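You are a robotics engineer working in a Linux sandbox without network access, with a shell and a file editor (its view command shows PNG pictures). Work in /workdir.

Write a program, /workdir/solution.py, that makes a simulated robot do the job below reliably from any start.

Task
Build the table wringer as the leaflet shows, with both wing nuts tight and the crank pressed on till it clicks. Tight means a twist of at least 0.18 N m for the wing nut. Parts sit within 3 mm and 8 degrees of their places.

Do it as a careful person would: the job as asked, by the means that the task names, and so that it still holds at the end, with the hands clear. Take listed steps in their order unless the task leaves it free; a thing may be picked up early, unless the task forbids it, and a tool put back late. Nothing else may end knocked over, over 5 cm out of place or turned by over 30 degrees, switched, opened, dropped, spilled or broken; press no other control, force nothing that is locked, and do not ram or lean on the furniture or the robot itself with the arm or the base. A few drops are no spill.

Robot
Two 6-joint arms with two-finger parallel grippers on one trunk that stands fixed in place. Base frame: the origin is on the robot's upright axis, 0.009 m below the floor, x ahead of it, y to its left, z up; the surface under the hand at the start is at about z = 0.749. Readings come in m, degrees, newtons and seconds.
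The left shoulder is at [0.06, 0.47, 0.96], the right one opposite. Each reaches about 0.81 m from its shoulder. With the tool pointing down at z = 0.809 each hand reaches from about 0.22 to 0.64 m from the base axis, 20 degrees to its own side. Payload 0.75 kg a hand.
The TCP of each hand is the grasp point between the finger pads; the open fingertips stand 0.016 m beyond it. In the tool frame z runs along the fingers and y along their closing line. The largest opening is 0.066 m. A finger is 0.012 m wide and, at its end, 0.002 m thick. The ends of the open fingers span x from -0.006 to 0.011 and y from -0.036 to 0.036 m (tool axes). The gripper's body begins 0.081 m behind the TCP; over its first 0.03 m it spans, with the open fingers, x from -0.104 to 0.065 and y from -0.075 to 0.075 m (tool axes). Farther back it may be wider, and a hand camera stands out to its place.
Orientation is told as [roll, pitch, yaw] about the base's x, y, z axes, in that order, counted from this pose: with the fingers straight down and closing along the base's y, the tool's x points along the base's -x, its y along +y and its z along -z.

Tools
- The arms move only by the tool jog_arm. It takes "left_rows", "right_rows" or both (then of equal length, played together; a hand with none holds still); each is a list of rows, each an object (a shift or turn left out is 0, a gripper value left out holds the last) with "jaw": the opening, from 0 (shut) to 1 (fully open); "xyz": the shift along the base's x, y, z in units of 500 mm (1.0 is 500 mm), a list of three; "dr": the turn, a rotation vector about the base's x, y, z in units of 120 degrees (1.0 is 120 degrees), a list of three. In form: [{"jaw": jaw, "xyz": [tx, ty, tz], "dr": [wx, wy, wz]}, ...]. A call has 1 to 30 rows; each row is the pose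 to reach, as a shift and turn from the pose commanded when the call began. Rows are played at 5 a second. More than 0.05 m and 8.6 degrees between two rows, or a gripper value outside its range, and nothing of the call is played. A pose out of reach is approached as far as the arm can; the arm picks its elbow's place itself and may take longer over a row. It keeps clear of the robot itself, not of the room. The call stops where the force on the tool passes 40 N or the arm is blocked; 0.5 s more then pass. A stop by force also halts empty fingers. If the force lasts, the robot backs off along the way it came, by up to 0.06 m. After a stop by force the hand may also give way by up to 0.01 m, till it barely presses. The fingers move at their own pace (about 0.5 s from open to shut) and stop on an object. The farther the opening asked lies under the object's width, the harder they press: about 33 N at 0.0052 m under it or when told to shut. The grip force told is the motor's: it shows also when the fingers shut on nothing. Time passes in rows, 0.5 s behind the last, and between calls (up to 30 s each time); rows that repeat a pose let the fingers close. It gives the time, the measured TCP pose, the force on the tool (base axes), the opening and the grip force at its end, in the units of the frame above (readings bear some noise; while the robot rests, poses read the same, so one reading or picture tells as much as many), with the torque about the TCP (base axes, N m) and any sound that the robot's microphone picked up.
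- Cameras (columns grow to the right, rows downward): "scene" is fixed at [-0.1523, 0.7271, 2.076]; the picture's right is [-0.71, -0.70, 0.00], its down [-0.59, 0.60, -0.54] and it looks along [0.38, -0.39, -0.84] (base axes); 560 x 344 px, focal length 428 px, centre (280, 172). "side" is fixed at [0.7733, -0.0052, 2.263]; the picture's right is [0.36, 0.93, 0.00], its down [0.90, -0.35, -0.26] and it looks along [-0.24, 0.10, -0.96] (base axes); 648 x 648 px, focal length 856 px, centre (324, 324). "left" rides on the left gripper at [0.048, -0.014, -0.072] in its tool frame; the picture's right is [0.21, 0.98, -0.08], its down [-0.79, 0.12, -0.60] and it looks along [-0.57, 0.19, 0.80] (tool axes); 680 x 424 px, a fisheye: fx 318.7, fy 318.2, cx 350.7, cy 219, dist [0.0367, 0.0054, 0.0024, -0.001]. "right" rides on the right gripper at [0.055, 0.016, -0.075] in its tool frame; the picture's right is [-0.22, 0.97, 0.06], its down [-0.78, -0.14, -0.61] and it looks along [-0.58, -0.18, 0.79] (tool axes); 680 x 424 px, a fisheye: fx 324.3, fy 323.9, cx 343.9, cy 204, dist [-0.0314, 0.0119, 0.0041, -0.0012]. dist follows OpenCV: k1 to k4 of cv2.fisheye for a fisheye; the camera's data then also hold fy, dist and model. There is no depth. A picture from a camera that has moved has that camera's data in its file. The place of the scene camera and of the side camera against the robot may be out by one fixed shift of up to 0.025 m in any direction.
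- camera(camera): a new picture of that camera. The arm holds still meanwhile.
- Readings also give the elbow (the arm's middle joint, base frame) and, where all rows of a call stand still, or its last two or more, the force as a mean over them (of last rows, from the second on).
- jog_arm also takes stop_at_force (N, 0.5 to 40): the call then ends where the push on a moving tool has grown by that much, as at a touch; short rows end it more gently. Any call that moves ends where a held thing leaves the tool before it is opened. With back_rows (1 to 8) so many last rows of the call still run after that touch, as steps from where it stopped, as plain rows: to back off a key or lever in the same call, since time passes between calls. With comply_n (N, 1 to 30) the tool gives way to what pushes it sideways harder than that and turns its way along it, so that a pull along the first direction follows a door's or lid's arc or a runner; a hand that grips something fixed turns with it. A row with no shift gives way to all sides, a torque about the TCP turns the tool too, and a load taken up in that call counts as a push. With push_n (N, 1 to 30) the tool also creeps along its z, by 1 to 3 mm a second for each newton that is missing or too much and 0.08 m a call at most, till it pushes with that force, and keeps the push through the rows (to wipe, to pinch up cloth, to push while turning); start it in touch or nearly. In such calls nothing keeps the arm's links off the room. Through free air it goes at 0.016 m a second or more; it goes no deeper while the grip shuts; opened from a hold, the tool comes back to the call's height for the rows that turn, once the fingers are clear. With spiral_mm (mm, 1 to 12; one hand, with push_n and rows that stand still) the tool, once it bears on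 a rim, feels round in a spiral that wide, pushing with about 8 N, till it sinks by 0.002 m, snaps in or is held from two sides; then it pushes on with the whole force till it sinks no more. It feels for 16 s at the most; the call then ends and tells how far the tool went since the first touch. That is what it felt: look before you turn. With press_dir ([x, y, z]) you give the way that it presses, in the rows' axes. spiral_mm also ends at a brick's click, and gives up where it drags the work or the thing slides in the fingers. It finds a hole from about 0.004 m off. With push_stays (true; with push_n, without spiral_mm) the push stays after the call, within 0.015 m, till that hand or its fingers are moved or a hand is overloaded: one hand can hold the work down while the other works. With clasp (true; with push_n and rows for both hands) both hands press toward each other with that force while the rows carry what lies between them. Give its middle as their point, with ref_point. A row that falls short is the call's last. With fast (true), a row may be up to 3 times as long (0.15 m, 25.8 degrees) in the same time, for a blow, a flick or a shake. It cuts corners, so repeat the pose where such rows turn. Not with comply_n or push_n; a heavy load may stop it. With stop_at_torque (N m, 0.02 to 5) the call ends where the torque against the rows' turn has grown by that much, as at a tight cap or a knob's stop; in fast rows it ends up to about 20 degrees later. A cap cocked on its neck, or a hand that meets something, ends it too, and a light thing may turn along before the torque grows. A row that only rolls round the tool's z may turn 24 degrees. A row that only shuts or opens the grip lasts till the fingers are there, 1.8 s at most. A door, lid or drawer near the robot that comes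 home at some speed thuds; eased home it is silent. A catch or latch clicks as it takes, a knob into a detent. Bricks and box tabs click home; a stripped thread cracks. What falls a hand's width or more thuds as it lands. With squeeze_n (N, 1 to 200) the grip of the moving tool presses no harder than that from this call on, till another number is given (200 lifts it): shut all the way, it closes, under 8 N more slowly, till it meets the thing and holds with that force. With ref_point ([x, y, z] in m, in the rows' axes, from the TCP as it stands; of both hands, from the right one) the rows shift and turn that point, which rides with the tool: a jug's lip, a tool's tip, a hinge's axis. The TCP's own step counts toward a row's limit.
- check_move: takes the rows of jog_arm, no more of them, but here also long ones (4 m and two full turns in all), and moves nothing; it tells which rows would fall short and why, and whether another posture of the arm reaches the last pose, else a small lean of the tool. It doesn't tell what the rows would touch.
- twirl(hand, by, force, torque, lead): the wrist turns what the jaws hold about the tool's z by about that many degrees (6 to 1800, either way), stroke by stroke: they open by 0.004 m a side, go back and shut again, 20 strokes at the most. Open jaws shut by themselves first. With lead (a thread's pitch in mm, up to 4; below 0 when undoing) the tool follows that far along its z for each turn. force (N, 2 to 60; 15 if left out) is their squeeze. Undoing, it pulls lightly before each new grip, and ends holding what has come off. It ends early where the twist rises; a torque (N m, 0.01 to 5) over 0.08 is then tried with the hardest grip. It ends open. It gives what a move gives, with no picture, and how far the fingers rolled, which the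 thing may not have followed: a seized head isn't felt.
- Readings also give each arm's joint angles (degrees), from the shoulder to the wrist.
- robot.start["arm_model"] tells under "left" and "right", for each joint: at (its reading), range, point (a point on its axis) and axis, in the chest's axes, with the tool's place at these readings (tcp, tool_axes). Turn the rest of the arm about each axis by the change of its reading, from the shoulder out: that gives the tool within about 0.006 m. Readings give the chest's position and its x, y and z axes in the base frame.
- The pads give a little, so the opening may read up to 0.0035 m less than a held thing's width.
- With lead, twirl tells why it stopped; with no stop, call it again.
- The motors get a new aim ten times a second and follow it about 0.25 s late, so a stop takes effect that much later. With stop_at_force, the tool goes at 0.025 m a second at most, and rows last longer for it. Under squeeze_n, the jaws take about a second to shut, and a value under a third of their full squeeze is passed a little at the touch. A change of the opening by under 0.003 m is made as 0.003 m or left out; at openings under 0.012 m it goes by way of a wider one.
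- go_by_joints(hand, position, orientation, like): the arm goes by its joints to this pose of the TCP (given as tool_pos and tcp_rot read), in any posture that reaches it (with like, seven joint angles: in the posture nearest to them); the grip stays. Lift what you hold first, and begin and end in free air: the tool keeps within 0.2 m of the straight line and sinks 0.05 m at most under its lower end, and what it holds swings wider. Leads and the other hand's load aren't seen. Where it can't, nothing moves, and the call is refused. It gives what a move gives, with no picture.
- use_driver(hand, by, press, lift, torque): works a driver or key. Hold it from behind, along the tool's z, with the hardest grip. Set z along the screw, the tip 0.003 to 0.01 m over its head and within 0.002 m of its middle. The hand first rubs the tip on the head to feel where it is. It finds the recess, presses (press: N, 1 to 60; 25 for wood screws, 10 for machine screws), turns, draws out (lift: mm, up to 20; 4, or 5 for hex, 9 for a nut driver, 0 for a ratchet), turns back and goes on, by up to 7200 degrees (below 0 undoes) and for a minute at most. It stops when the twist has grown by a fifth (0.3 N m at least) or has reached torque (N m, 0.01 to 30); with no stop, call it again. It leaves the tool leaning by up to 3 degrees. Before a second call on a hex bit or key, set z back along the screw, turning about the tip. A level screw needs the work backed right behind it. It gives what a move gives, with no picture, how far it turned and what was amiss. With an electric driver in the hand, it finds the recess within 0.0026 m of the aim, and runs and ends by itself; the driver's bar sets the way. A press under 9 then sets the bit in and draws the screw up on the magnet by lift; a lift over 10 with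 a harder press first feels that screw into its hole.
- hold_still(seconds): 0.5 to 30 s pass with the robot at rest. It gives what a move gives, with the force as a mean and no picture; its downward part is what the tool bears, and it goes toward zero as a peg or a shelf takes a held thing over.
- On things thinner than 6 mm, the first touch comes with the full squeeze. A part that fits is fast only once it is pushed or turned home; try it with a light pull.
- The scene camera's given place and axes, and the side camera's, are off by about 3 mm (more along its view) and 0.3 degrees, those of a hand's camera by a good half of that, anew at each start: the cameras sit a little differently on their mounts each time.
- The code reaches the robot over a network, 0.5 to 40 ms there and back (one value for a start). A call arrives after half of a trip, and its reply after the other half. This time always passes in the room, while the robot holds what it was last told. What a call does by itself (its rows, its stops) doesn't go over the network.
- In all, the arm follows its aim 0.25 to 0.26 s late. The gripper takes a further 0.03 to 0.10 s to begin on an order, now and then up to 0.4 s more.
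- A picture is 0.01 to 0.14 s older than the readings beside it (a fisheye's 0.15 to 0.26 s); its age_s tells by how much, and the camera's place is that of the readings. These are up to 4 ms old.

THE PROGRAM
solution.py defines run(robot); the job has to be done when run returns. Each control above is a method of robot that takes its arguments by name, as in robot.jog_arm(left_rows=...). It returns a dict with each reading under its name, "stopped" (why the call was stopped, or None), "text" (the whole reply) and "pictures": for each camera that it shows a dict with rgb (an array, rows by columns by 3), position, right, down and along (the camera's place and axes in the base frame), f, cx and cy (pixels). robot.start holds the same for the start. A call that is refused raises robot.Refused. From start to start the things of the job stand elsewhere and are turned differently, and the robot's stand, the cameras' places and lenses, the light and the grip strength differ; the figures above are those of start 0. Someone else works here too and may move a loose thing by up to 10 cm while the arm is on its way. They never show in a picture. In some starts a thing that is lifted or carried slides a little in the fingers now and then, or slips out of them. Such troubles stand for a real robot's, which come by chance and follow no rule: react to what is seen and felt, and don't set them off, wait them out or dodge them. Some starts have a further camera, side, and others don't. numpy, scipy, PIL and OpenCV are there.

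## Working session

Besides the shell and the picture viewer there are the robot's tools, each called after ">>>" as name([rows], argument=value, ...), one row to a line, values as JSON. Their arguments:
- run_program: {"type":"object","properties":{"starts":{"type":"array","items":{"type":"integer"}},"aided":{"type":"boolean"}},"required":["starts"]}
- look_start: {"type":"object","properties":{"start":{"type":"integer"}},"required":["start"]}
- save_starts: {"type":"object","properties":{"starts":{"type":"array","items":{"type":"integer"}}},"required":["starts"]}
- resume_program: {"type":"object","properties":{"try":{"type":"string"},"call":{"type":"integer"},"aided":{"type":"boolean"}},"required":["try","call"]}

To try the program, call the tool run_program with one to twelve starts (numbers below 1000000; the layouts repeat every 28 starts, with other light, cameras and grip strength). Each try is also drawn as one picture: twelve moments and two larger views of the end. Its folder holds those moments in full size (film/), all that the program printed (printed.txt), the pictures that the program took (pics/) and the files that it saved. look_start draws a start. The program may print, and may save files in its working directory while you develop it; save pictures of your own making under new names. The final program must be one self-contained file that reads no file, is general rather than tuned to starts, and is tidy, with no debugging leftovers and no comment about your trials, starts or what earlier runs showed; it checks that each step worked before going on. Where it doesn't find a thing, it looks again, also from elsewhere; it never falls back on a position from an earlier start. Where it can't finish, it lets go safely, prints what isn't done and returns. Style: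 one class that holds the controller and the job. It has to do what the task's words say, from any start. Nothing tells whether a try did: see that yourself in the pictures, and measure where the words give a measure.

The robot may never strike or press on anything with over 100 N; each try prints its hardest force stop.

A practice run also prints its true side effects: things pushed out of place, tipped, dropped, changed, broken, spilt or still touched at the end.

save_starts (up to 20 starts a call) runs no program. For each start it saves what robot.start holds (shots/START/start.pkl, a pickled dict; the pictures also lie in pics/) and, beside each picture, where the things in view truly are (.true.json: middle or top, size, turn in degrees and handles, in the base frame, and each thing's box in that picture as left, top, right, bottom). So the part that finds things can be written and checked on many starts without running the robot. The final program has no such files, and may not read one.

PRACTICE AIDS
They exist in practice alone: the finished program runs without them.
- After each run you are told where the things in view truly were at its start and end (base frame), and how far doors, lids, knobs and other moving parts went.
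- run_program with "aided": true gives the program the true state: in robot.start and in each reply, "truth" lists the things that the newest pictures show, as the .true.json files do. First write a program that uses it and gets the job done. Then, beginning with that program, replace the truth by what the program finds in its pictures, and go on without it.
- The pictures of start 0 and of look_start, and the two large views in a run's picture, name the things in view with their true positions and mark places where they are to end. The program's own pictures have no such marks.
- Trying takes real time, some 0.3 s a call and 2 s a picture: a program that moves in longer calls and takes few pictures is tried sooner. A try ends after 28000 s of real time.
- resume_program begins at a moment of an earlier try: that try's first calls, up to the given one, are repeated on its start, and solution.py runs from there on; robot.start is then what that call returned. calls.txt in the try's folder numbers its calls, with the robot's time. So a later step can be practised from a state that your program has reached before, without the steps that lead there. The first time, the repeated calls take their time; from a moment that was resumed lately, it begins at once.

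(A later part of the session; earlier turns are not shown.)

>>> run_program(starts=[0,7,8,10,11,12,15], aided=true)

```text
start 0: the program ran to its end; ended at 448 s after 305 calls; force stops 1, the hardest at 47 N; side effects: none; picture: runs/063_start0/film.png
truly, at the start (base frame, m): green wringer frame middle [0.581, 0.189, 0.851], turned 168.0 degrees; white drip pan middle [0.541, 0.429, 0.758], turned 36.0 degrees; wooden bearing block middle [0.248, -0.233, 0.759], turned 80.0 degrees; wooden bearing block middle [0.466, -0.202, 0.759], turned 179.0 degrees; brass pressure block middle [0.308, -0.094, 0.772], turned -63.0 degrees; brass pressure block middle [0.36, -0.154, 0.772], turned 34.0 degrees; red rubber buffer middle [0.314, 0.35, 0.758], turned 101.0 degrees; red rubber buffer middle [0.427, -0.075, 0.758], turned 125.0 degrees; cream drive roller middle [0.346, 0.115, 0.775], turned -11.0 degrees; grey top roller middle [0.275, 0.13, 0.775], turned 178.0 degrees; green top bar middle [0.425, 0.601, 0.756], turned 13.0 degrees; wing nut middle [0.33, -0.216, 0.756], turned -71.0 degrees; wing nut middle [0.413, 0.302, 0.756], turned 124.0 degrees; green wringer crank middle [0.591, -0.187, 0.762], turned -12.0 degrees; wooden roller rest middle [0.312, 0.128, 0.763], turned -92.0 degrees
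truly, at the end (base frame, m): green wringer frame middle [0.446, 0.409, 0.851], turned 138.0 degrees; white drip pan middle [0.446, 0.409, 0.769], turned -41.0 degrees; wooden bearing block middle [0.248, -0.233, 0.759], turned 80.0 degrees; wooden bearing block middle [0.466, -0.202, 0.759], turned 179.0 degrees; brass pressure block middle [0.308, -0.094, 0.772], turned -63.0 degrees; brass pressure block middle [0.36, -0.154, 0.772], turned 34.0 degrees; red rubber buffer middle [0.314, 0.35, 0.758], turned 101.0 degrees; red rubber buffer middle [0.427, -0.075, 0.758], turned 125.0 degrees; cream drive roller middle [0.346, 0.115, 0.775], turned -11.0 degrees; grey top roller middle [0.275, 0.13, 0.775], turned 178.0 degrees; green top bar middle [0.43, 0.683, 0.756], turned -21.0 degrees; wing nut middle [0.33, -0.216, 0.756], turned -71.0 degrees; wing nut middle [0.405, 0.758, 0.759], turned -85.0 degrees; green wringer crank middle [0.591, -0.187, 0.762], turned -12.0 degrees

start 7: the program ran to its end; ended at 1370 s after 900 calls; force stops 0; side effects: none; picture: runs/063_start7/film.png
truly, at the start (base frame, m): green wringer frame middle [0.493, 0.04, 0.829], turned 76.0 degrees; white drip pan middle [0.461, 0.312, 0.741], turned -5.0 degrees; wooden bearing block middle [0.554, -0.193, 0.742], turned -88.0 degrees; wooden bearing block middle [0.613, -0.34, 0.742], turned 148.0 degrees; brass pressure block middle [0.623, 0.118, 0.754], turned 114.0 degrees; brass pressure block middle [0.472, -0.398, 0.754], turned 109.0 degrees; red rubber buffer middle [0.29, -0.162, 0.742], turned -115.0 degrees; red rubber buffer middle [0.332, -0.279, 0.742], turned -126.0 degrees; cream drive roller middle [0.354, 0.014, 0.757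], turned -4.0 degrees; grey top roller middle [0.288, 0.03, 0.757], turned 176.0 degrees; green top bar middle [0.535, 0.562, 0.739], turned 96.0 degrees; wing nut middle [0.283, 0.272, 0.739], turned -143.0 degrees; wing nut middle [0.387, 0.213, 0.739], turned -38.0 degrees; green wringer crank middle [0.458, -0.237, 0.745], turned -18.0 degrees; wooden roller rest middle [0.323, 0.028, 0.746], turned -94.0 degrees
truly, at the end (base frame, m): green wringer frame middle [0.494, 0.361, 0.829], turned 74.0 degrees; white drip pan middle [0.494, 0.362, 0.749], turned -105.0 degrees; wooden bearing block middle [0.46, 0.239, 0.798], turned 74.0 degrees; wooden bearing block middle [0.527, 0.482, 0.798], turned -106.0 degrees; brass pressure block middle [0.528, 0.482, 0.869], turned -106.0 degrees; brass pressure block middle [0.459, 0.239, 0.869], turned 74.0 degrees; red rubber buffer middle [0.458, 0.24, 0.891], turned -171.0 degrees; red rubber buffer middle [0.528, 0.483, 0.891], turned -166.0 degrees; cream drive roller middle [0.496, 0.373, 0.809], turned 164.0 degrees; grey top roller middle [0.494, 0.36, 0.846], turned -16.0 degrees; green top bar middle [0.493, 0.361, 0.907], turned 74.0 degrees; wing nut middle [0.44, 0.245, 0.924], turned 53.0 degrees; wing nut middle [0.508, 0.488, 0.924], turned 65.0 degrees; green wringer crank middle [0.539, 0.546, 0.784], turned 164.0 degrees

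start 8: the program ran to its end; ended at 1949 s after 1309 calls; force stops 0; side effects: none; picture: runs/063_start8/film.png
truly, at the start (base frame, m): green wringer frame middle [0.529, 0.019, 0.831], turned -109.0 degrees; white drip pan middle [0.601, 0.274, 0.743], turned -171.0 degrees; wooden bearing block middle [0.442, -0.245, 0.744], turned 176.0 degrees; wooden bearing block middle [0.518, -0.2, 0.744], turned -168.0 degrees; brass pressure block middle [0.621, -0.364, 0.756], turned -176.0 degrees; brass pressure block middle [0.594, -0.183, 0.756], turned -150.0 degrees; red rubber buffer middle [0.548, -0.52, 0.743], turned 0.0 degrees; red rubber buffer middle [0.401, 0.162, 0.743], turned -94.0 degrees; cream drive roller middle [0.311, -0.1, 0.758], turned 3.0 degrees; grey top roller middle [0.38, -0.108, 0.758], turned 3.0 degrees; green top bar middle [0.604, 0.515, 0.741], turned -2.0 degrees; wing nut middle [0.663, -0.211, 0.741], turned 108.0 degrees; wing nut middle [0.416, 0.282, 0.741], turned -139.0 degrees; green wringer crank middle [0.457, -0.374, 0.746], turned 18.0 degrees; wooden roller rest middle [0.346, -0.099, 0.747], turned -87.0 degrees; wringer leaflet middle [0.806, -0.382, 0.869], turned -92.0 degrees
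truly, at the end (base frame, m): green wringer frame middle [0.438, 0.354, 0.831], turned -90.0 degrees; white drip pan middle [0.439, 0.353, 0.75], turned 90.0 degrees; wooden bearing block middle [0.438, 0.48, 0.8], turned 90.0 degrees; wooden bearing block middle [0.438, 0.227, 0.8], turned -90.0 degrees; brass pressure block middle [0.438, 0.48, 0.871], turned -90.0 degrees; brass pressure block middle [0.439, 0.227, 0.871], turned -90.0 degrees; red rubber buffer middle [0.439, 0.48, 0.893], turned 90.0 degrees; red rubber buffer middle [0.44, 0.227, 0.893], turned -168.0 degrees; cream drive roller middle [0.438, 0.346, 0.811], turned 0.0 degrees; grey top roller middle [0.437, 0.349, 0.848], turned -180.0 degrees; green top bar middle [0.439, 0.353, 0.91], turned -90.0 degrees; wing nut middle [0.458, 0.481, 0.926], turned 127.0 degrees; wing nut middle [0.459, 0.227, 0.926], turned -88.0 degrees; green wringer crank middle [0.443, 0.168, 0.785], turned 0.0 degrees

start 10: the program ran to its end; ended at 1691 s after 1077 calls; force stops 1, the hardest at 46 N; side effects: none; picture: runs/063_start10/film.png
truly, at the start (base frame, m): green wringer frame middle [0.577, -0.001, 0.845], turned 36.0 degrees; white drip pan middle [0.521, 0.204, 0.75], turned -179.0 degrees; wooden bearing block middle [0.346, -0.427, 0.751], turned -63.0 degrees; wooden bearing block middle [0.396, 0.27, 0.751], turned 146.0 degrees; brass pressure block middle [0.31, -0.304, 0.764], turned 104.0 degrees; brass pressure block middle [0.244, -0.319, 0.764], turned -160.0 degrees; red rubber buffer middle [0.417, -0.296, 0.75], turned 87.0 degrees; red rubber buffer middle [0.435, -0.225, 0.75], turned -26.0 degrees; cream drive roller middle [0.35, -0.08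, 0.767], turned -16.0 degrees; grey top roller middle [0.284, -0.048, 0.767], turned -16.0 degrees; green top bar middle [0.512, 0.348, 0.748], turned -16.0 degrees; wing nut middle [0.328, 0.239, 0.748], turned 172.0 degrees; wing nut middle [0.593, -0.385, 0.748], turned 84.0 degrees; green wringer crank middle [0.472, -0.362, 0.754], turned -21.0 degrees; wooden roller rest middle [0.32, -0.059, 0.755], turned -106.0 degrees
truly, at the end (base frame, m): green wringer frame middle [0.4, 0.419, 0.845], turned -73.0 degrees; white drip pan middle [0.402, 0.418, 0.758], turned 107.0 degrees; wooden bearing block middle [0.361, 0.548, 0.811], turned -73.0 degrees; wooden bearing block middle [0.44, 0.288, 0.811], turned -73.0 degrees; brass pressure block middle [0.36, 0.548, 0.888], turned 107.0 degrees; brass pressure block middle [0.44, 0.288, 0.888], turned -73.0 degrees; red rubber buffer middle [0.441, 0.289, 0.911], turned -31.0 degrees; cream drive roller middle [0.405, 0.408, 0.823], turned 17.0 degrees; grey top roller middle [0.4, 0.418, 0.863], turned 17.0 degrees; green top bar middle [0.401, 0.419, 0.929], turned -73.0 degrees; wing nut middle [0.461, 0.295, 0.947], turned 42.0 degrees; wing nut middle [0.381, 0.555, 0.947], turned 60.0 degrees; green wringer crank middle [0.462, 0.225, 0.795], turned 17.0 degrees

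start 11: the program ran to its end; ended at 1411 s after 915 calls; force stops 0; side effects: none; picture: runs/063_start11/film.png
truly, at the start (base frame, m): green wringer frame middle [0.521, -0.028, 0.838], turned -92.0 degrees; white drip pan middle [0.443, 0.304, 0.741], turned 28.0 degrees; wooden bearing block middle [0.435, -0.294, 0.742], turned -169.0 degrees; wooden bearing block middle [0.34, -0.292, 0.742], turned -116.0 degrees; brass pressure block middle [0.525, -0.283, 0.756], turned 108.0 degrees; brass pressure block middle [0.332, -0.498, 0.756], turned -99.0 degrees; red rubber buffer middle [0.257, 0.345, 0.742], turned 19.0 degrees; red rubber buffer middle [0.594, -0.261, 0.742], turned -97.0 degrees; cream drive roller middle [0.36, 0.01, 0.759], turned -9.0 degrees; grey top roller middle [0.296, 0.019, 0.759], turned 176.0 degrees; green top bar middle [0.44, 0.442, 0.739], turned -174.0 degrees; wing nut middle [0.49, -0.218, 0.739], turned -102.0 degrees; wing nut middle [0.251, 0.398, 0.739], turned 110.0 degrees; green wringer crank middle [0.504, -0.369, 0.745], turned -19.0 degrees; wooden roller rest middle [0.334, 0.016, 0.746], turned -94.0 degrees
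truly, at the end (base frame, m): green wringer frame middle [0.452, 0.381, 0.838], turned -90.0 degrees; white drip pan middle [0.453, 0.379, 0.749], turned 90.0 degrees; wooden bearing block middle [0.453, 0.24, 0.804], turned -90.0 degrees; wooden bearing block middle [0.451, 0.52, 0.804], turned 90.0 degrees; brass pressure block middle [0.451, 0.52, 0.883], turned 90.0 degrees; brass pressure block middle [0.453, 0.24, 0.883], turned -90.0 degrees; red rubber buffer middle [0.453, 0.24, 0.907], turned -180.0 degrees; red rubber buffer middle [0.451, 0.52, 0.907], turned -60.0 degrees; cream drive roller middle [0.451, 0.37, 0.816], turned -180.0 degrees; grey top roller middle [0.452, 0.382, 0.857], turned 0.0 degrees; green top bar middle [0.452, 0.382, 0.925], turned -90.0 degrees; wing nut middle [0.473, 0.521, 0.943], turned 92.0 degrees; wing nut middle [0.475, 0.241, 0.943], turned -148.0 degrees; green wringer crank middle [0.456, 0.173, 0.788], turned 1.0 degrees

start 12: the program ran to its end; ended at 1516 s after 979 calls; force stops 0; side effects: none; picture: runs/063_start12/film.png
truly, at the start (base frame, m): green wringer frame middle [0.567, 0.266, 0.835], turned 93.0 degrees; white drip pan middle [0.636, 0.558, 0.741], turned 8.0 degrees; wooden bearing block middle [0.507, 0.494, 0.742], turned -73.0 degrees; wooden bearing block middle [0.485, -0.263, 0.742], turned -140.0 degrees; brass pressure block middle [0.36, -0.167, 0.755], turned -86.0 degrees; brass pressure block middle [0.706, 0.198, 0.755], turned 116.0 degrees; red rubber buffer middle [0.577, 0.085, 0.742], turned 102.0 degrees; red rubber buffer middle [0.579, 0.775, 0.742], turned 168.0 degrees; cream drive roller middle [0.441, 0.27, 0.758], turned 3.0 degrees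; grey top roller middle [0.369, 0.278, 0.758], turned -177.0 degrees; green top bar middle [0.632, 0.677, 0.739], turned 20.0 degrees; wing nut middle [0.578, -0.191, 0.74], turned 93.0 degrees; wing nut middle [0.395, -0.027, 0.74], turned 16.0 degrees; green wringer crank middle [0.49, -0.017, 0.745], turned 18.0 degrees; wooden roller rest middle [0.406, 0.28, 0.746], turned -87.0 degrees
truly, at the end (base frame, m): green wringer frame middle [0.566, 0.507, 0.835], turned 91.0 degrees; white drip pan middle [0.565, 0.509, 0.749], turned -89.0 degrees; wooden bearing block middle [0.563, 0.643, 0.802], turned 91.0 degrees; wooden bearing block middle [0.569, 0.373, 0.802], turned 91.0 degrees; brass pressure block middle [0.569, 0.373, 0.878], turned -89.0 degrees; brass pressure block middle [0.564, 0.643, 0.878], turned 91.0 degrees; red rubber buffer middle [0.568, 0.374, 0.901], turned 121.0 degrees; red rubber buffer middle [0.565, 0.643, 0.901], turned 174.0 degrees; cream drive roller middle [0.567, 0.521, 0.814], turned 1.0 degrees; grey top roller middle [0.565, 0.508, 0.853], turned -179.0 degrees; green top bar middle [0.567, 0.508, 0.919], turned 91.0 degrees; wing nut middle [0.542, 0.641, 0.936], turned 32.0 degrees; wing nut middle [0.548, 0.372, 0.936], turned -101.0 degrees; green wringer crank middle [0.561, 0.71, 0.787], turned -179.0 degrees; wooden roller rest middle [0.402, 0.281, 0.746], turned -86.0 degrees

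start 15: the program ran to its end; ended at 3708 s after 1862 calls; force stops 0; side effects: none; picture: runs/063_start15/film.png
truly, at the start (base frame, m): green wringer frame middle [0.571, 0.009, 0.829], turned 97.0 degrees; white drip pan middle [0.519, 0.283, 0.741], turned 8.0 degrees; wooden bearing block middle [0.553, -0.34, 0.742], turned -78.0 degrees; wooden bearing block middle [0.361, 0.182, 0.742], turned 5.0 degrees; brass pressure block middle [0.662, -0.197, 0.754], turned 13.0 degrees; brass pressure block middle [0.397, -0.45, 0.754], turned 40.0 degrees; red rubber buffer middle [0.523, -0.455, 0.742], turned -174.0 degrees; red rubber buffer middle [0.357, -0.391, 0.742], turned 94.0 degrees; cream drive roller middle [0.438, -0.096, 0.757], turned 3.0 degrees; grey top roller middle [0.37, -0.088, 0.757], turned -177.0 degrees; green top bar middle [0.517, 0.491, 0.739], turned 150.0 degrees; wing nut middle [0.464, -0.331, 0.74], turned 178.0 degrees; wing nut middle [0.346, 0.319, 0.74], turned 46.0 degrees; green wringer crank middle [0.628, -0.305, 0.745], turned -6.0 degrees; wooden roller rest middle [0.405, -0.087, 0.746], turned -87.0 degrees
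truly, at the end (base frame, m): green wringer frame middle [0.463, 0.412, 0.829], turned 60.0 degrees; white drip pan middle [0.465, 0.413, 0.749], turned -120.0 degrees; wooden bearing block middle [0.401, 0.303, 0.798], turned -120.0 degrees; wooden bearing block middle [0.526, 0.521, 0.798], turned -120.0 degrees; brass pressure block middle [0.401, 0.303, 0.869], turned -120.0 degrees; brass pressure block middle [0.526, 0.521, 0.869], turned 60.0 degrees; red rubber buffer middle [0.523, -0.455, 0.742], turned -174.0 degrees; red rubber buffer middle [0.357, -0.391, 0.742], turned 94.0 degrees; cream drive roller middle [0.468, 0.42, 0.809], turned -30.0 degrees; grey top roller middle [0.462, 0.412, 0.846], turned -30.0 degrees; green top bar middle [0.536, 0.655, 0.739], turned 178.0 degrees; wing nut middle [0.464, -0.331, 0.74], turned 178.0 degrees; wing nut middle [0.353, 0.115, 0.743], turned -176.0 degrees; green wringer crank middle [0.628, -0.305, 0.745], turned -6.0 degrees
```

```bash
cd /workdir/dev; ./sb 063; python fin.py 063
```

```text
== 063_start0
; 154 <pan1>; 170 STOP the force on the tool pas; 210 it is not where it was [advance>grasp>see_lying]; 266 it is nowhere to be seen [fit_part>next_leg>search_again]; 272 no grip is within reach [fit_part>next_leg>relay](+15); Stopped at pan: no grip is within reach; 305 <end>
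== 063_start10
; 290 <pan1>; 307 STOP the force on the tool pas; 933 <cran1>; 1018 snap; The wringer is built.; 1077 <end>
== 063_start11
; 60 <plac>; 153 it is not where it was [advance>grasp>see_lying]; 775 <cran1>; 858 snap; The wringer is built.; 915 <end>
== 063_start12
; 819 <cran1>; 908 snap; The wringer is built.; 979 <end>
== 063_start15
; 486 <bras-1>; 527 it is not seen at its seat [fit_part>check_seat>seat_error]; 598 it is nowhere to be seen [fit_part>next_leg>search_again](+17); Stopped at brass block: it is nowhere to be seen; 1862 <end>
== 063_start7
; 450 <wing1>; 452 it has moved [fit_part>advance>grasp]; 706 <cran1>; 770 snap; The wringer is built.; 900 <end>
== 063_start8
; 61 <plac>; 94 it is not where it was [advance>grasp>see_lying]; 516 <buff1>; 567 it does not go in [fit_part>advance>insert](+6); 1175 <cran1>; 1256 snap; The wringer is built.; 1309 <end>
063_start0 pan 4.1[-0.   0.   4.1] bea 713.8[-558.6  440.3  -59.8] bea 530.4[-289.5  440.3  -59.8] cre 320.1[-134.6  285.3  -54.2] gre 340.5[-59.9 321.7 -94.1] bra 607.3[-368.9  466.  -125. ] bra 492.7[ -99.8  466.  -125. ] buf 221.2[ -76.1  132.2 -160.2] buf 283.6[ 193.   132.2 -160.2] bar 327.7[ 195.4 -192.8 -179.1] win 344.2[ 129.6 -253.1 -193.9] win 510.6[ 398.7 -253.1 -193.9] cra 708.7[-708.7    0.     0. ]
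063_start10 pan 2.4[1.5 1.6 0.9] bea 1.2 bea 1.2 cre 1.9 gre 1.2 bra 2.7[ 1.1  0.2 -2.5] bra 2.7[ 0.8 -0.8 -2.5] buf 1.7 buf 1.4 bar 1.0 win 0.9 win 0.4 cra 0.2
063_start11 pan 2.3 bea 1.3 bea 0.9 cre 1.9 gre 1.0 bra 3.0[ 1.2 -0.  -2.8] bra 2.9[ 0.8 -0.  -2.8] buf 1.4 buf 1.1 bar 1.1 win 0.9 win 0.8 cra 1.7
063_start12 pan 2.2 bea 1.7 bea 0.9 cre 2.5[ 2.  -1.3  0.8] gre 1.4 bra 3.5[ 1.4 -1.  -3. ] bra 3.1[ 0.5 -0.  -3. ] buf 2.7[ 1.4 -2.  -1.2] buf 2.2 bar 1.4 win 1.0 win 1.0 cra 1.2
063_start15 pan 2.5[ 1.9 -1.2  1.1] bea 0.6 bea 0.4 cre 2.1 gre 1.5 bra 2.1 bra 2.0 buf 939.1[-874.8 -307.5 -148.7] buf 711.3[-624.  -307.5 -148.7] bar 304.0[ 247.1   57.5 -167.5] win 478.8[-437.8  -72.3 -180. ] win 269.4[-186.9  -72.3 -180. ] cra 728.1[-728.1    0.     0. ]
063_start7 pan 1.4 bea 1.1 bea 0.7 cre 1.7 gre 1.0 bra 3.0[-0.6 -0.6 -2.9] bra 3.3[-0.6  1.3 -2.9] buf 0.9 buf 2.7[ 0.   2.5 -0.8] bar 1.2 win 0.4 win 1.2 cra 0.9
063_start8 pan 1.7 bea 0.4 bea 0.8 cre 3.6[-3.3  0.   1.4] gre 5.2[ 5.  -1.   0.9] bra 2.6[ 0.3  1.  -2.4] bra 2.5[ 0.7 -0.  -2.4] buf 2.0 buf 1.3 bar 1.6 win 0.9 win 0.3 cra 4.1[-4.1  0.   0. ]
```

```bash
cd /workdir/dev; ./lo 063_start0 154 275 | cut -c1-160 | head -60; echo; ./lo 063_start10 290 325 | cut -c1-160
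```

```text
 0 0 == checkpoint find cpu 0
 154 221 frame frame s56 w56 n537 [0.1 -0.7 -1.3 0 -0.3 0.2] 
 154 221 == checkpoint pan1 cpu 52
 154 221 LEG pan left cost 0.6 at [625.7 551.3 760.3] tilt 0 seat
 156 227 lying pan s57 w43 n136 [1.8 -0.6 -3.2 0 0.2 0 ] 
 158 228 lying pan s45 w25 n145 [-0.2 0.1 -0.2 0 0 -0.1] 
 159 230 grasp pan [0.4 -0.2 -0.6 0.2 0.2 0 ] 
 162 233 load pan s36 w25 n90 [0 0 0.3 0.2 0.5 0.4] dw -0.1
 164 238 load pan s19 w20 n94 [0 0.3 0.6 -5.2 0.9 0.4] dw -0.1
 164 238 frame frame s65 w71 n19 [0 0 0 0 0 -0.] 
 164 238 lineup pan [-1.2 -0.6 9.4 -5.5 -0.9 -0.5] 
 167 241 load pan s21 w22 n93 [0 0.1 -1.6 -2.3 -0.5 0.1] dw -0.1
 167 241 frame frame s48 w51 n32 [0.3 0.3 -1.3 -0.1 0.1 -0.1] 
 167 241 lineup pan [0.6 0.3 -0.9 -2.4 0.4 0.3] 
 168 243 panpath pan [-9.1 3.1 16.6 3.6 2 0.1] 
 169 244 panpath pan [-7.8 3.9 7.6 3.6 2 0.2] 
 170 246 STOP jog_arm stopped in row 4 (left hand): the force on the tool passed its limit at 47 N (the readings are from after the stop); the commanded pose is
 170 246 panpath pan [-7.4 -2.1 7 3.6 1.8 -0.5] 
 171 247 panpath pan [0.8 -2.2 5.2 3.7 2.1 -0.1] 
 172 249 panpath pan [0.9 -2.4 1.6 -0.2 0.6 -0.1] 
 173 250 panpath pan [-1.9 -1.7 3.4 -0.2 0.4 0.3] 
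 178 256 frame frame s46 w44 n330 [0.6 -0.1 -0.9 -0.1 0.1 0 ] 
 178 256 seated pan s39 w24 n248 [0.6 -1.4 -0.1 -3.1 2.6 0.3] 
 178 256 SEAT pan [-1.3 0.7 -0.4 5 0.1 0.3] [-0.7 -0.7 1.1] tilt 0 yaw -42.0 z [0.757, 0.775]
 180 260 frame frame s52 w43 n445 [1.7 -0.4 -0.2 -0.1 0.5 0.1] 
 180 260 seated pan s46 w29 n147 [1.1 1.3 -1.4 -1.4 0.4 -0.2] 
 180 260 SEAT pan [-1.4 0.3 1.1 2.5 0.3 0.3] [-0.7 -0.7 1.1] tilt 0 yaw -42.0 z [0.757, 0.775]
 180 260 LEG pan left cost 0.7 at [446.5 409.3 767 ] tilt 3 seat
 182 264 lying pan s28 w28 n177 [0.5 0 -1.6 0.2 -0.3 -0.3] 
 184 265 lying pan s27 w25 n145 [0.2 0.3 0 0 0.1 0.2] 
 186 268 grasp pan [0.5 -1 -0.4 -0.1 0 -0.1] 
 189 275 load pan s29 w25 n91 [0 0.3 -2.2 0.1 2.2 1.1] dw -0.1
 191 276 load pan s22 w23 n94 [0 0.3 2.6 -4.3 0.3 0.4] dw -0.1
 191 276 frame frame s64 w70 n19 [0.2 0.3 0.1 0 0 -0.1] 
 191 276 lineup pan [3.7 0.5 4.8 -4.1 -0.7 -0.5] 
 194 279 load pan s22 w24 n96 [0 0.3 -1.8 -1.8 0.5 0.2] dw -0.1
 194 279 frame frame s64 w70 n18 [0.2 0.2 0 0 0 -0.1] 
 194 279 lineup pan [-0.3 -0.2 0.3 -2 -0.3 0.2] 
 195 281 panpath pan [-9.5 5.3 14.1 3.7 1.7 0 ] 
 196 282 panpath pan [-9.9 6 5.3 4.2 1.7 0.4] 
 197 284 panpath pan [-12.1 -1.9 5.1 3.8 1.8 -0.5] 
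 198 285 panpath pan [0.6 -2.8 3.4 3.4 1.8 -0.7] 
 199 287 panpath pan [1 -3.1 0 -0.2 0.3 -0.8] 
 200 288 panpath pan [-2 -1 -0.2 -0.3 0.2 0 ] 
 204 293 frame frame s46 w43 n315 [1 -0.2 -0.8 0 0.1 0 ] 
 204 293 seated pan s45 w29 n217 [-1.2 0.6 2.3 -2.5 1.5 0.7] 
 204 293 SEAT pan [1.3 0.4 2.5 3.2 0.6 0.7] [0 0 4.1] tilt 4 yaw -41.0 z [0.757, 0.781]
 206 296 frame frame s51 w43 n457 [1.8 -0.3 -0.5 -0.1 0.4 0.1] 
 206 296 seated pan s41 w30 n186 [0.5 1.8 3.7 -1.6 2 0.6] 
 206 296 SEAT pan [1.1 0.9 4.7 4.8 1.2 0.6] [0 0 4.1] tilt 4 yaw -41.0 z [0.757, 0.781]
 206 296 LEG pan left cost 0.7 at [444.3 410.9 770.5] tilt 5 seat
 208 303 lying pan s33 w34 n192 [4.6 1 0.9 0 -0.1 0.3] 
 210 304 lying pan s27 w7 n173 [-0.7 0.5 -0.2 0.1 0.2 0 ] 
 210 304 SETBACK it is not where it was [advance>grasp>see_lying]
 266 379 SETBACK it is nowhere to be seen [fit_part>next_leg>search_again]
 272 388 SETBACK no grip is within reach [fit_part>next_leg>relay]
 274 392 SETBACK no grip is within reach [fit_part>next_leg>relay]
Stopped at pan: no grip is within reach Not done: pan, bearing, bearing, cream roller, grey roller, brass block, brass block, buffer, buffer, bar, wing nut, win

 0 0 == checkpoint find cpu 0
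 290 428 frame frame s39 w27 n533 [-1.7 -0.3 -1.4 0.2 0.3 -0.1] 
 290 428 == checkpoint pan1 cpu 71
 290 428 LEG pan left cost 0.5 at [600.9 558.8 754 ] tilt 0 seat
 292 432 lying pan s54 w45 n186 [1.3 0.4 -3.4 0 0.1 0.6] 
 294 434 lying pan s50 w25 n129 [0.1 0.2 0.1 0 0 0.1] 
 295 435 grasp pan [1 -0.5 0.9 0 0.1 0 ] 
 298 438 load pan s42 w25 n104 [0 0.3 -0.3 -0.4 -0.1 0.2] dw -0.2
 301 446 load pan s40 w25 n105 [0 -0.3 2.4 -6.8 0 -0.2] dw -0.2
 301 446 frame frame s67 w53 n23 [-0.1 0 0 0 0 0.1] 
 301 446 lineup pan [1.3 2.6 7.6 7.4 -0.2 0.4] 
 304 449 load pan s41 w25 n78 [0 -0.3 -0.5 -0.6 0.6 0.1] dw -0.2
 304 449 frame frame s53 w47 n43 [0.3 0.1 0.2 0 0 0.1] 
 304 449 lineup pan [-0.6 -0.5 -1.3 0.7 0.8 -0.2] 
 305 451 panpath pan [-8.4 -3.1 15.7 -3.9 1.8 -0.1] 
 306 453 panpath pan [-8.5 -1.2 10.3 -3.5 1.6 -0.1] 
 307 454 STOP jog_arm stopped in row 4 (left hand): the force on the tool passed its limit at 46 N (the readings are from after the stop); the commanded pose is
 307 454 panpath pan [-9.2 4.2 6.9 -4 1.7 -0.3] 
 308 456 panpath pan [9.4 3.5 7.2 -3.5 1.2 -0.3] 
 309 458 panpath pan [6.8 -1.7 -0.6 -0.1 -0.1 -0.7] 
 310 459 panpath pan [0.4 -1.6 0.2 0 0.2 -0.4] 
 315 465 frame frame s50 w37 n243 [1.1 -0.5 -0.9 -0.2 0 0.1] 
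 315 465 seated pan s25 w16 n180 [-2.6 3.1 5.4 0.1 -1 -0.1] 
 315 465 SEAT pan [-3 -1.9 4.8 -0.9 -0.1 0 ] [-1.3 -0.7 4 ] tilt 4 yaw 107.0 z [0.749, 0.773]
 317 468 frame frame s53 w54 n256 [1.3 0.5 -2.7 -0.2 0.4 0.1] 
 317 468 seated pan s41 w28 n186 [-2.5 -3.8 3.6 -1.7 4.3 0 ] 
 317 468 SEAT pan [-2.2 -2.4 4.4 -3.3 0 0.2] [-1.3 -0.7 4 ] tilt 4 yaw 107.0 z [0.749, 0.773]
 317 468 LEG pan left cost 0.6 at [395.7 423.8 763.6] tilt 15 seat
 319 474 lying pan s50 w45 n214 [-0.2 1 -2 0.1 0.1 -0.5] 
 321 476 lying pan s54 w25 n147 [0 0 0.1 -0.1 0.1 0 ] 
 323 478 grasp pan [2 -0.4 0.6 0.1 -0.2 -0.1] 
The wringer is built.
```

```bash
cd /workdir/dev; ./lo 063_start15 505 530 | cut -c1-160; echo;  ./lo 063_start8 535 567 | cut -c1-140 | head -30; grep SEAT ../runs/063_start8/out.txt | cut -c1-130
```

```text
 0 0 == checkpoint find cpu 0
 505 722 lying brass s37 w37 n129 [0.6 -0.4 -2.2 0.2 0.3 -0.6] 
 507 724 lying brass s35 w27 n166 [-0.1 0.6 -0.4 0 0.1 0.5] 
 508 726 grasp brass [0.3 0 -0.3 0 0.3 0 ] 
 511 728 load brass s32 w32 n164 [1.2 0.1 -2.6 0.7 -0.5 0.6] dw 0.1
 513 734 load brass s17 w15 n167 [0.1 0 -0.1 0.1 0.7 0.3] dw 0.1
 513 734 frame frame s58 w59 n343 [-0.1 -0.6 -0.2 -0.1 0.1 0 ] 
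 513 734 lineup brass [-0.4 1.2 14.9 0.5 0.4 -0.4] 
 515 736 load brass s16 w16 n159 [0.2 -0.1 -0.1 0 0.3 0.1] dw 0.1
 515 736 frame frame s56 w55 n342 [0.2 -0.4 -0.2 -0.1 0.1 0 ] 
 515 736 lineup brass [-0.5 1.1 0.6 0.8 0.3 -0.5] 
 516 738 lower 41 brass [-0.6 0.4 0.5 -0.2 -0.1 0.2] 
 517 740 lower -1 brass [-0.4 0.1 1.4 -0.2 0 0.1] 
 521 744 frame frame s56 w52 n404 [0.3 -0.4 -0.6 -0.1 0.1 0.1] 
 521 744 seated brass s15 w7 n135 [0.8 -0.5 -2.2 -0.1 0.7 -0.3] 
 523 747 frame frame s45 w44 n356 [0.7 -0.7 -0.6 0 -0.1 -0.1] 
 523 747 seated brass s11 w7 n144 [0.2 -0.7 -0.7 0.9 0.7 0.6] 
 525 750 frame frame s44 w41 n284 [0.4 -0.1 -0.3 0 -0.1 0.1] 
 525 750 seated brass s16 w7 n87 [-0.1 -0.5 -0.2 0.6 -0.3 -0.5] 
 527 754 frame frame s43 w44 n339 [1.3 -0.5 -1.3 -0.2 0 -0.2] 
 527 754 seated brass s18 w16 n125 [0.4 -0.2 -0.9 0.9 0.3 0.3] 
 527 754 SETBACK it is not seen at its seat [fit_part>check_seat>seat_error]
Stopped at brass block: it is nowhere to be seen Not done: brass block, buffer, buffer, bar, wing nut, wing nut, crank

 0 0 == checkpoint find cpu 0
 536 770 lying buffe s67 w65 n104 [0.6 -0.1 0.5 0.1 0 0 ] 
 537 772 grasp buffe [0.9 -0.2 -0.4 -0.1 0 0.2] 
 540 775 load buffe s50 w41 n71 [-0.1 0.3 1.2 0.5 -0.1 -0.1] dw -1.3
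 542 780 load buffe s39 w39 n67 [-0.6 -0.2 0.9 -0.1 -1 0 ] dw -1.3
 542 780 frame frame s50 w44 n324 [0 0.2 -1 0 0.1 0 ] 
 542 780 lineup buffe [0.7 1.2 14.3 1.5 -0.1 0 ] 
 544 781 load buffe s32 w32 n65 [0 -0.2 0.2 -0.2 0.2 0.1] dw -1.3
 544 781 frame frame s53 w46 n338 [0.2 0.1 -0.5 0 0 -0.1] 
 544 781 lineup buffe [0.8 -1 0.8 -0.3 -0.1 0 ] 
 545 784 lower 2 buffe [-0.2 1.8 5.5 0.2 0.1 -0.4] 
 547 785 load buffe s33 w34 n66 [0.2 0 -0.4 0.1 0.9 -0.1] dw -1.3
 547 785 frame frame s52 w48 n316 [0.4 -0.1 -0.4 0 0 -0.1] 
 547 785 lineup buffe [-0.4 -0.1 -0.7 -1.1 -0.1 0 ] 
 548 788 lower 2 buffe [-0.3 1.2 5.9 0.3 0.2 -0.5] 
 550 789 load buffe s30 w30 n65 [0 0 -0.1 0.1 0.1 0 ] dw -1.3
 550 789 frame frame s55 w48 n306 [0.3 0.1 -0.6 0 0 0 ] 
 550 789 lineup buffe [-0.8 -0.2 0.6 -0.2 -0.1 0 ] 
 551 792 lower 2 buffe [-0.8 0.7 6.2 0.4 0.1 -0.4] 
 553 793 load buffe s32 w32 n63 [-0.1 0 0.1 0 -0.1 0 ] dw -1.3
 553 793 frame frame s53 w45 n311 [0.5 0.2 -0.7 0 0 0 ] 
 553 793 lineup buffe [1.4 0.2 1.1 0.1 0 0 ] 
 554 796 lower 2 buffe [0 1 6.3 0.4 -0.3 -0.3] 
 556 797 load buffe s32 w31 n67 [0.2 -0.1 -0.3 0.3 0.4 -0.1] dw -1.3
 556 797 frame frame s52 w46 n320 [0.2 0.1 -0.5 0 0 0 ] 
 556 797 lineup buffe [1.5 -1.8 0.1 -0.5 -0.6 0 ] 
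 557 800 lower 2 buffe [0 0.2 6.3 0.4 0.1 -0.1] 
 559 801 load buffe s31 w31 n68 [0.1 -0.1 -0.3 0 -0.1 0 ] dw -1.3
 559 801 frame frame s52 w41 n317 [0.3 0 -0.4 0 0 0 ] 
 559 801 lineup buffe [-0.3 -0.3 0.4 0 0 0 ] 
 234  324   SEAT pan [18.5  0.8  2.4  1.4 -1.9 -0.3] [18.  0.  4.] tilt 2 yaw 90.0 z [0.742, 0.765]
 236  328   SEAT pan [18.2  0.4  3.  -0.4 -1.5 -0.3] [18.  0.  4.] tilt 2 yaw 90.0 z [0.742, 0.765]
 258  358   SEAT pan [ 0.8  1.1 -0.3 -0.5  0.1  0.1] [2. 1. 1.] tilt 0 yaw 90.0 z [0.742, 0.759]
 260  364   SEAT pan [ 0.9  1.6  0.3 -0.4 -0.1  0. ] [2. 1. 1.] tilt 0 yaw 90.0 z [0.742, 0.759]
 295  417   SEAT beari [ 0.4  0.2 -0.1  0.6 -0.3  0.1] [ 1.1 -1.   0.7] tilt 0 yaw -90.0 z [0.79, 0.809]
 329  470   SEAT beari [-1.1 -0.4  0.3  0.6  0.2 -0.5] [-0.1 -1.   0.7] tilt 0 yaw 89.0 z [0.79, 0.809]
 368  532   SEAT cream [ 1.9 -0.2  1.3  0.   0.  -0. ] [ 1.8 -1.   1.9] tilt 90 yaw 0.0 z [0.789, 0.833]
 370  535   SEAT cream [ 1.2 -0.2  0.8  0.   0.1 -0.1] [ 1.8 -1.   1.9] tilt 90 yaw 0.0 z [0.789, 0.833]
 407  592   SEAT grey  [ 1.9 -0.1  1.4  0.   0.2 -0.2] [ 2.  -1.   1.6] tilt 90 yaw 180.0 z [0.824, 0.872]
 409  594   SEAT grey  [ 1.8 -0.   1.6  0.   0.1 -0.3] [ 2.  -1.   1.6] tilt 90 yaw 180.0 z [0.824, 0.872]
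 425  612   SEAT grey  [-3.8 -0.6  1.3  0.   0.1 -0. ] [-4.  -1.   1.6] tilt 90 yaw -180.0 z [0.824, 0.872]
 427  614   SEAT grey  [-3.8 -0.6  1.6  0.   0.1 -0.1] [-4.  -1.   1.6] tilt 90 yaw -180.0 z [0.824, 0.872]
 442  631   SEAT grey  [-0.2  0.8  1.1  0.   0.4 -0. ] [0.  0.  1.6] tilt 90 yaw -180.0 z [0.824, 0.872]
 444  634   SEAT grey  [-0.3  1.   1.9  0.  -0.  -0. ] [0.  0.  1.6] tilt 90 yaw -180.0 z [0.824, 0.872]
 481  685   SEAT brass [ 0.6 -0.  -1.1 -2.3 -0.5 -0.8] [ 1.1  0.  -1.6] tilt 3 yaw -91.0 z [0.849, 0.894]
 516  739   SEAT brass [-0.2  0.6 -0.9 -1.3  0.6 -0. ] [-0.1 -0.  -1.6] tilt 4 yaw -90.0 z [0.849, 0.894]
 887 1249   SEAT buffe [ 1.   0.9  0.4 -1.7  0.1  0. ] [1.1 1.  0.7] tilt 2 yaw -167.0 z [0.883, 0.902]
 906 1275   SEAT buffe [-0.   1.3 -1.  -1.3 -0.1  0. ] [-0.1  1.   0.7] tilt 3 yaw 82.0 z [0.883, 0.902]
 924 1298   SEAT bar [ 0.5  1.7 -4.   0.7  0.   0.1] [2.  1.  1.8] tilt 0 yaw -90.0 z [0.903, 0.916]
 926 1300   SEAT bar [ 0.4  1.2 -2.1  0.2  0.7  0.2] [2.  1.  1.8] tilt 0 yaw -90.0 z [0.903, 0.916]
1229 1798   SEAT crank [ 7.8 -0.8  1.1  0.   4.1 -0.9] [ 6.   6.  -0.8] tilt 96 yaw 17.0 z [0.739, 0.826]
1231 1802   SEAT crank [ 8.5 -0.7  2.1  0.   4.9 -0.5] [ 6.   6.  -0.8] tilt 96 yaw 17.0 z [0.739, 0.826]
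1262 1858   SEAT cream [-8.2  0.  -0.5 -0.   0.7  0.9] [-7.2  0.   1.9] tilt 90 yaw 0.0 z [0.789, 0.832]
1264 1862   SEAT cream [-7.9  0.2 -0.7 -0.   0.1  0.2] [-7.2  0.   1.9] tilt 90 yaw 0.0 z [0.789, 0.832]
1266 1865   SEAT cream [-7.7 -0.2 -0.4  0.  -0.   0. ] [-7.2  0.   1.9] tilt 90 yaw 0.0 z [0.789, 0.832]
1268 1872   SEAT cream [-7.7 -0.6  0.2  0.  -0.1  0.1] [-7.2  0.   1.9] tilt 90 yaw 0.0 z [0.789, 0.832]
1270 1874   SEAT grey  [-8.7  0.8  2.2  0.  -0.6  0.7] [-8.  -1.   1.6] tilt 90 yaw -180.0 z [0.824, 0.872]
1272 1879   SEAT grey  [-8.3 -1.5  0.7  0.   0.2 -0.1] [-8.  -1.   1.6] tilt 90 yaw -180.0 z [0.824, 0.872]
1274 1882   SEAT grey  [-7.9 -1.5  0.7 -0.   0.3  0. ] [-8.  -1.   1.6] tilt 90 yaw -180.0 z [0.824, 0.872]
1276 1886   SEAT grey  [-8.1 -1.4  0.6 -0.   0.1  0. ] [-8.  -1.   1.6] tilt 90 yaw -180.0 z [0.824, 0.872]
1294 1917   SEAT cream [-3.5  0.1  1.8  0.  -0.   0.2] [-3.2  0.   1.9] tilt 90 yaw 0.0 z [0.789, 0.832]
1296 1922   SEAT cream [-3.6 -0.5  0.3 -0.   0.2  0.1] [-3.2  0.   1.9] tilt 90 yaw 0.0 z [0.789, 0.832]
1298 1928   SEAT cream [-3.5 -0.4  0.3 -0.   0.2  0.1] [-3.2  0.   1.9] tilt 90 yaw 0.0 z [0.789, 0.832]
1300 1931   SEAT cream [-3.6 -0.3  0.4  0.  -0.   0.1] [-3.2  0.   1.9] tilt 90 yaw 0.0 z [0.789, 0.832]
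1302 1934   SEAT grey  [ 3.4  0.8  2.   0.  -0.4  0.5] [ 5.  -1.   1.6] tilt 90 yaw -180.0 z [0.824, 0.872]
1304 1939   SEAT grey  [ 4.1 -1.3  0.4  0.   0.2 -0.1] [ 5.  -1.   1.6] tilt 90 yaw -180.0 z [0.824, 0.872]
1306 1942   SEAT grey  [ 4.1 -1.3  0.4  0.   0.2 -0.1] [ 5.  -1.   1.6] tilt 90 yaw -180.0 z [0.824, 0.872]
1308 1946   SEAT grey  [ 3.7 -1.1  0.3  0.  -0.1 -0.1] [ 5.  -1.   1.6] tilt 90 yaw -180.0 z [0.824, 0.872]
```

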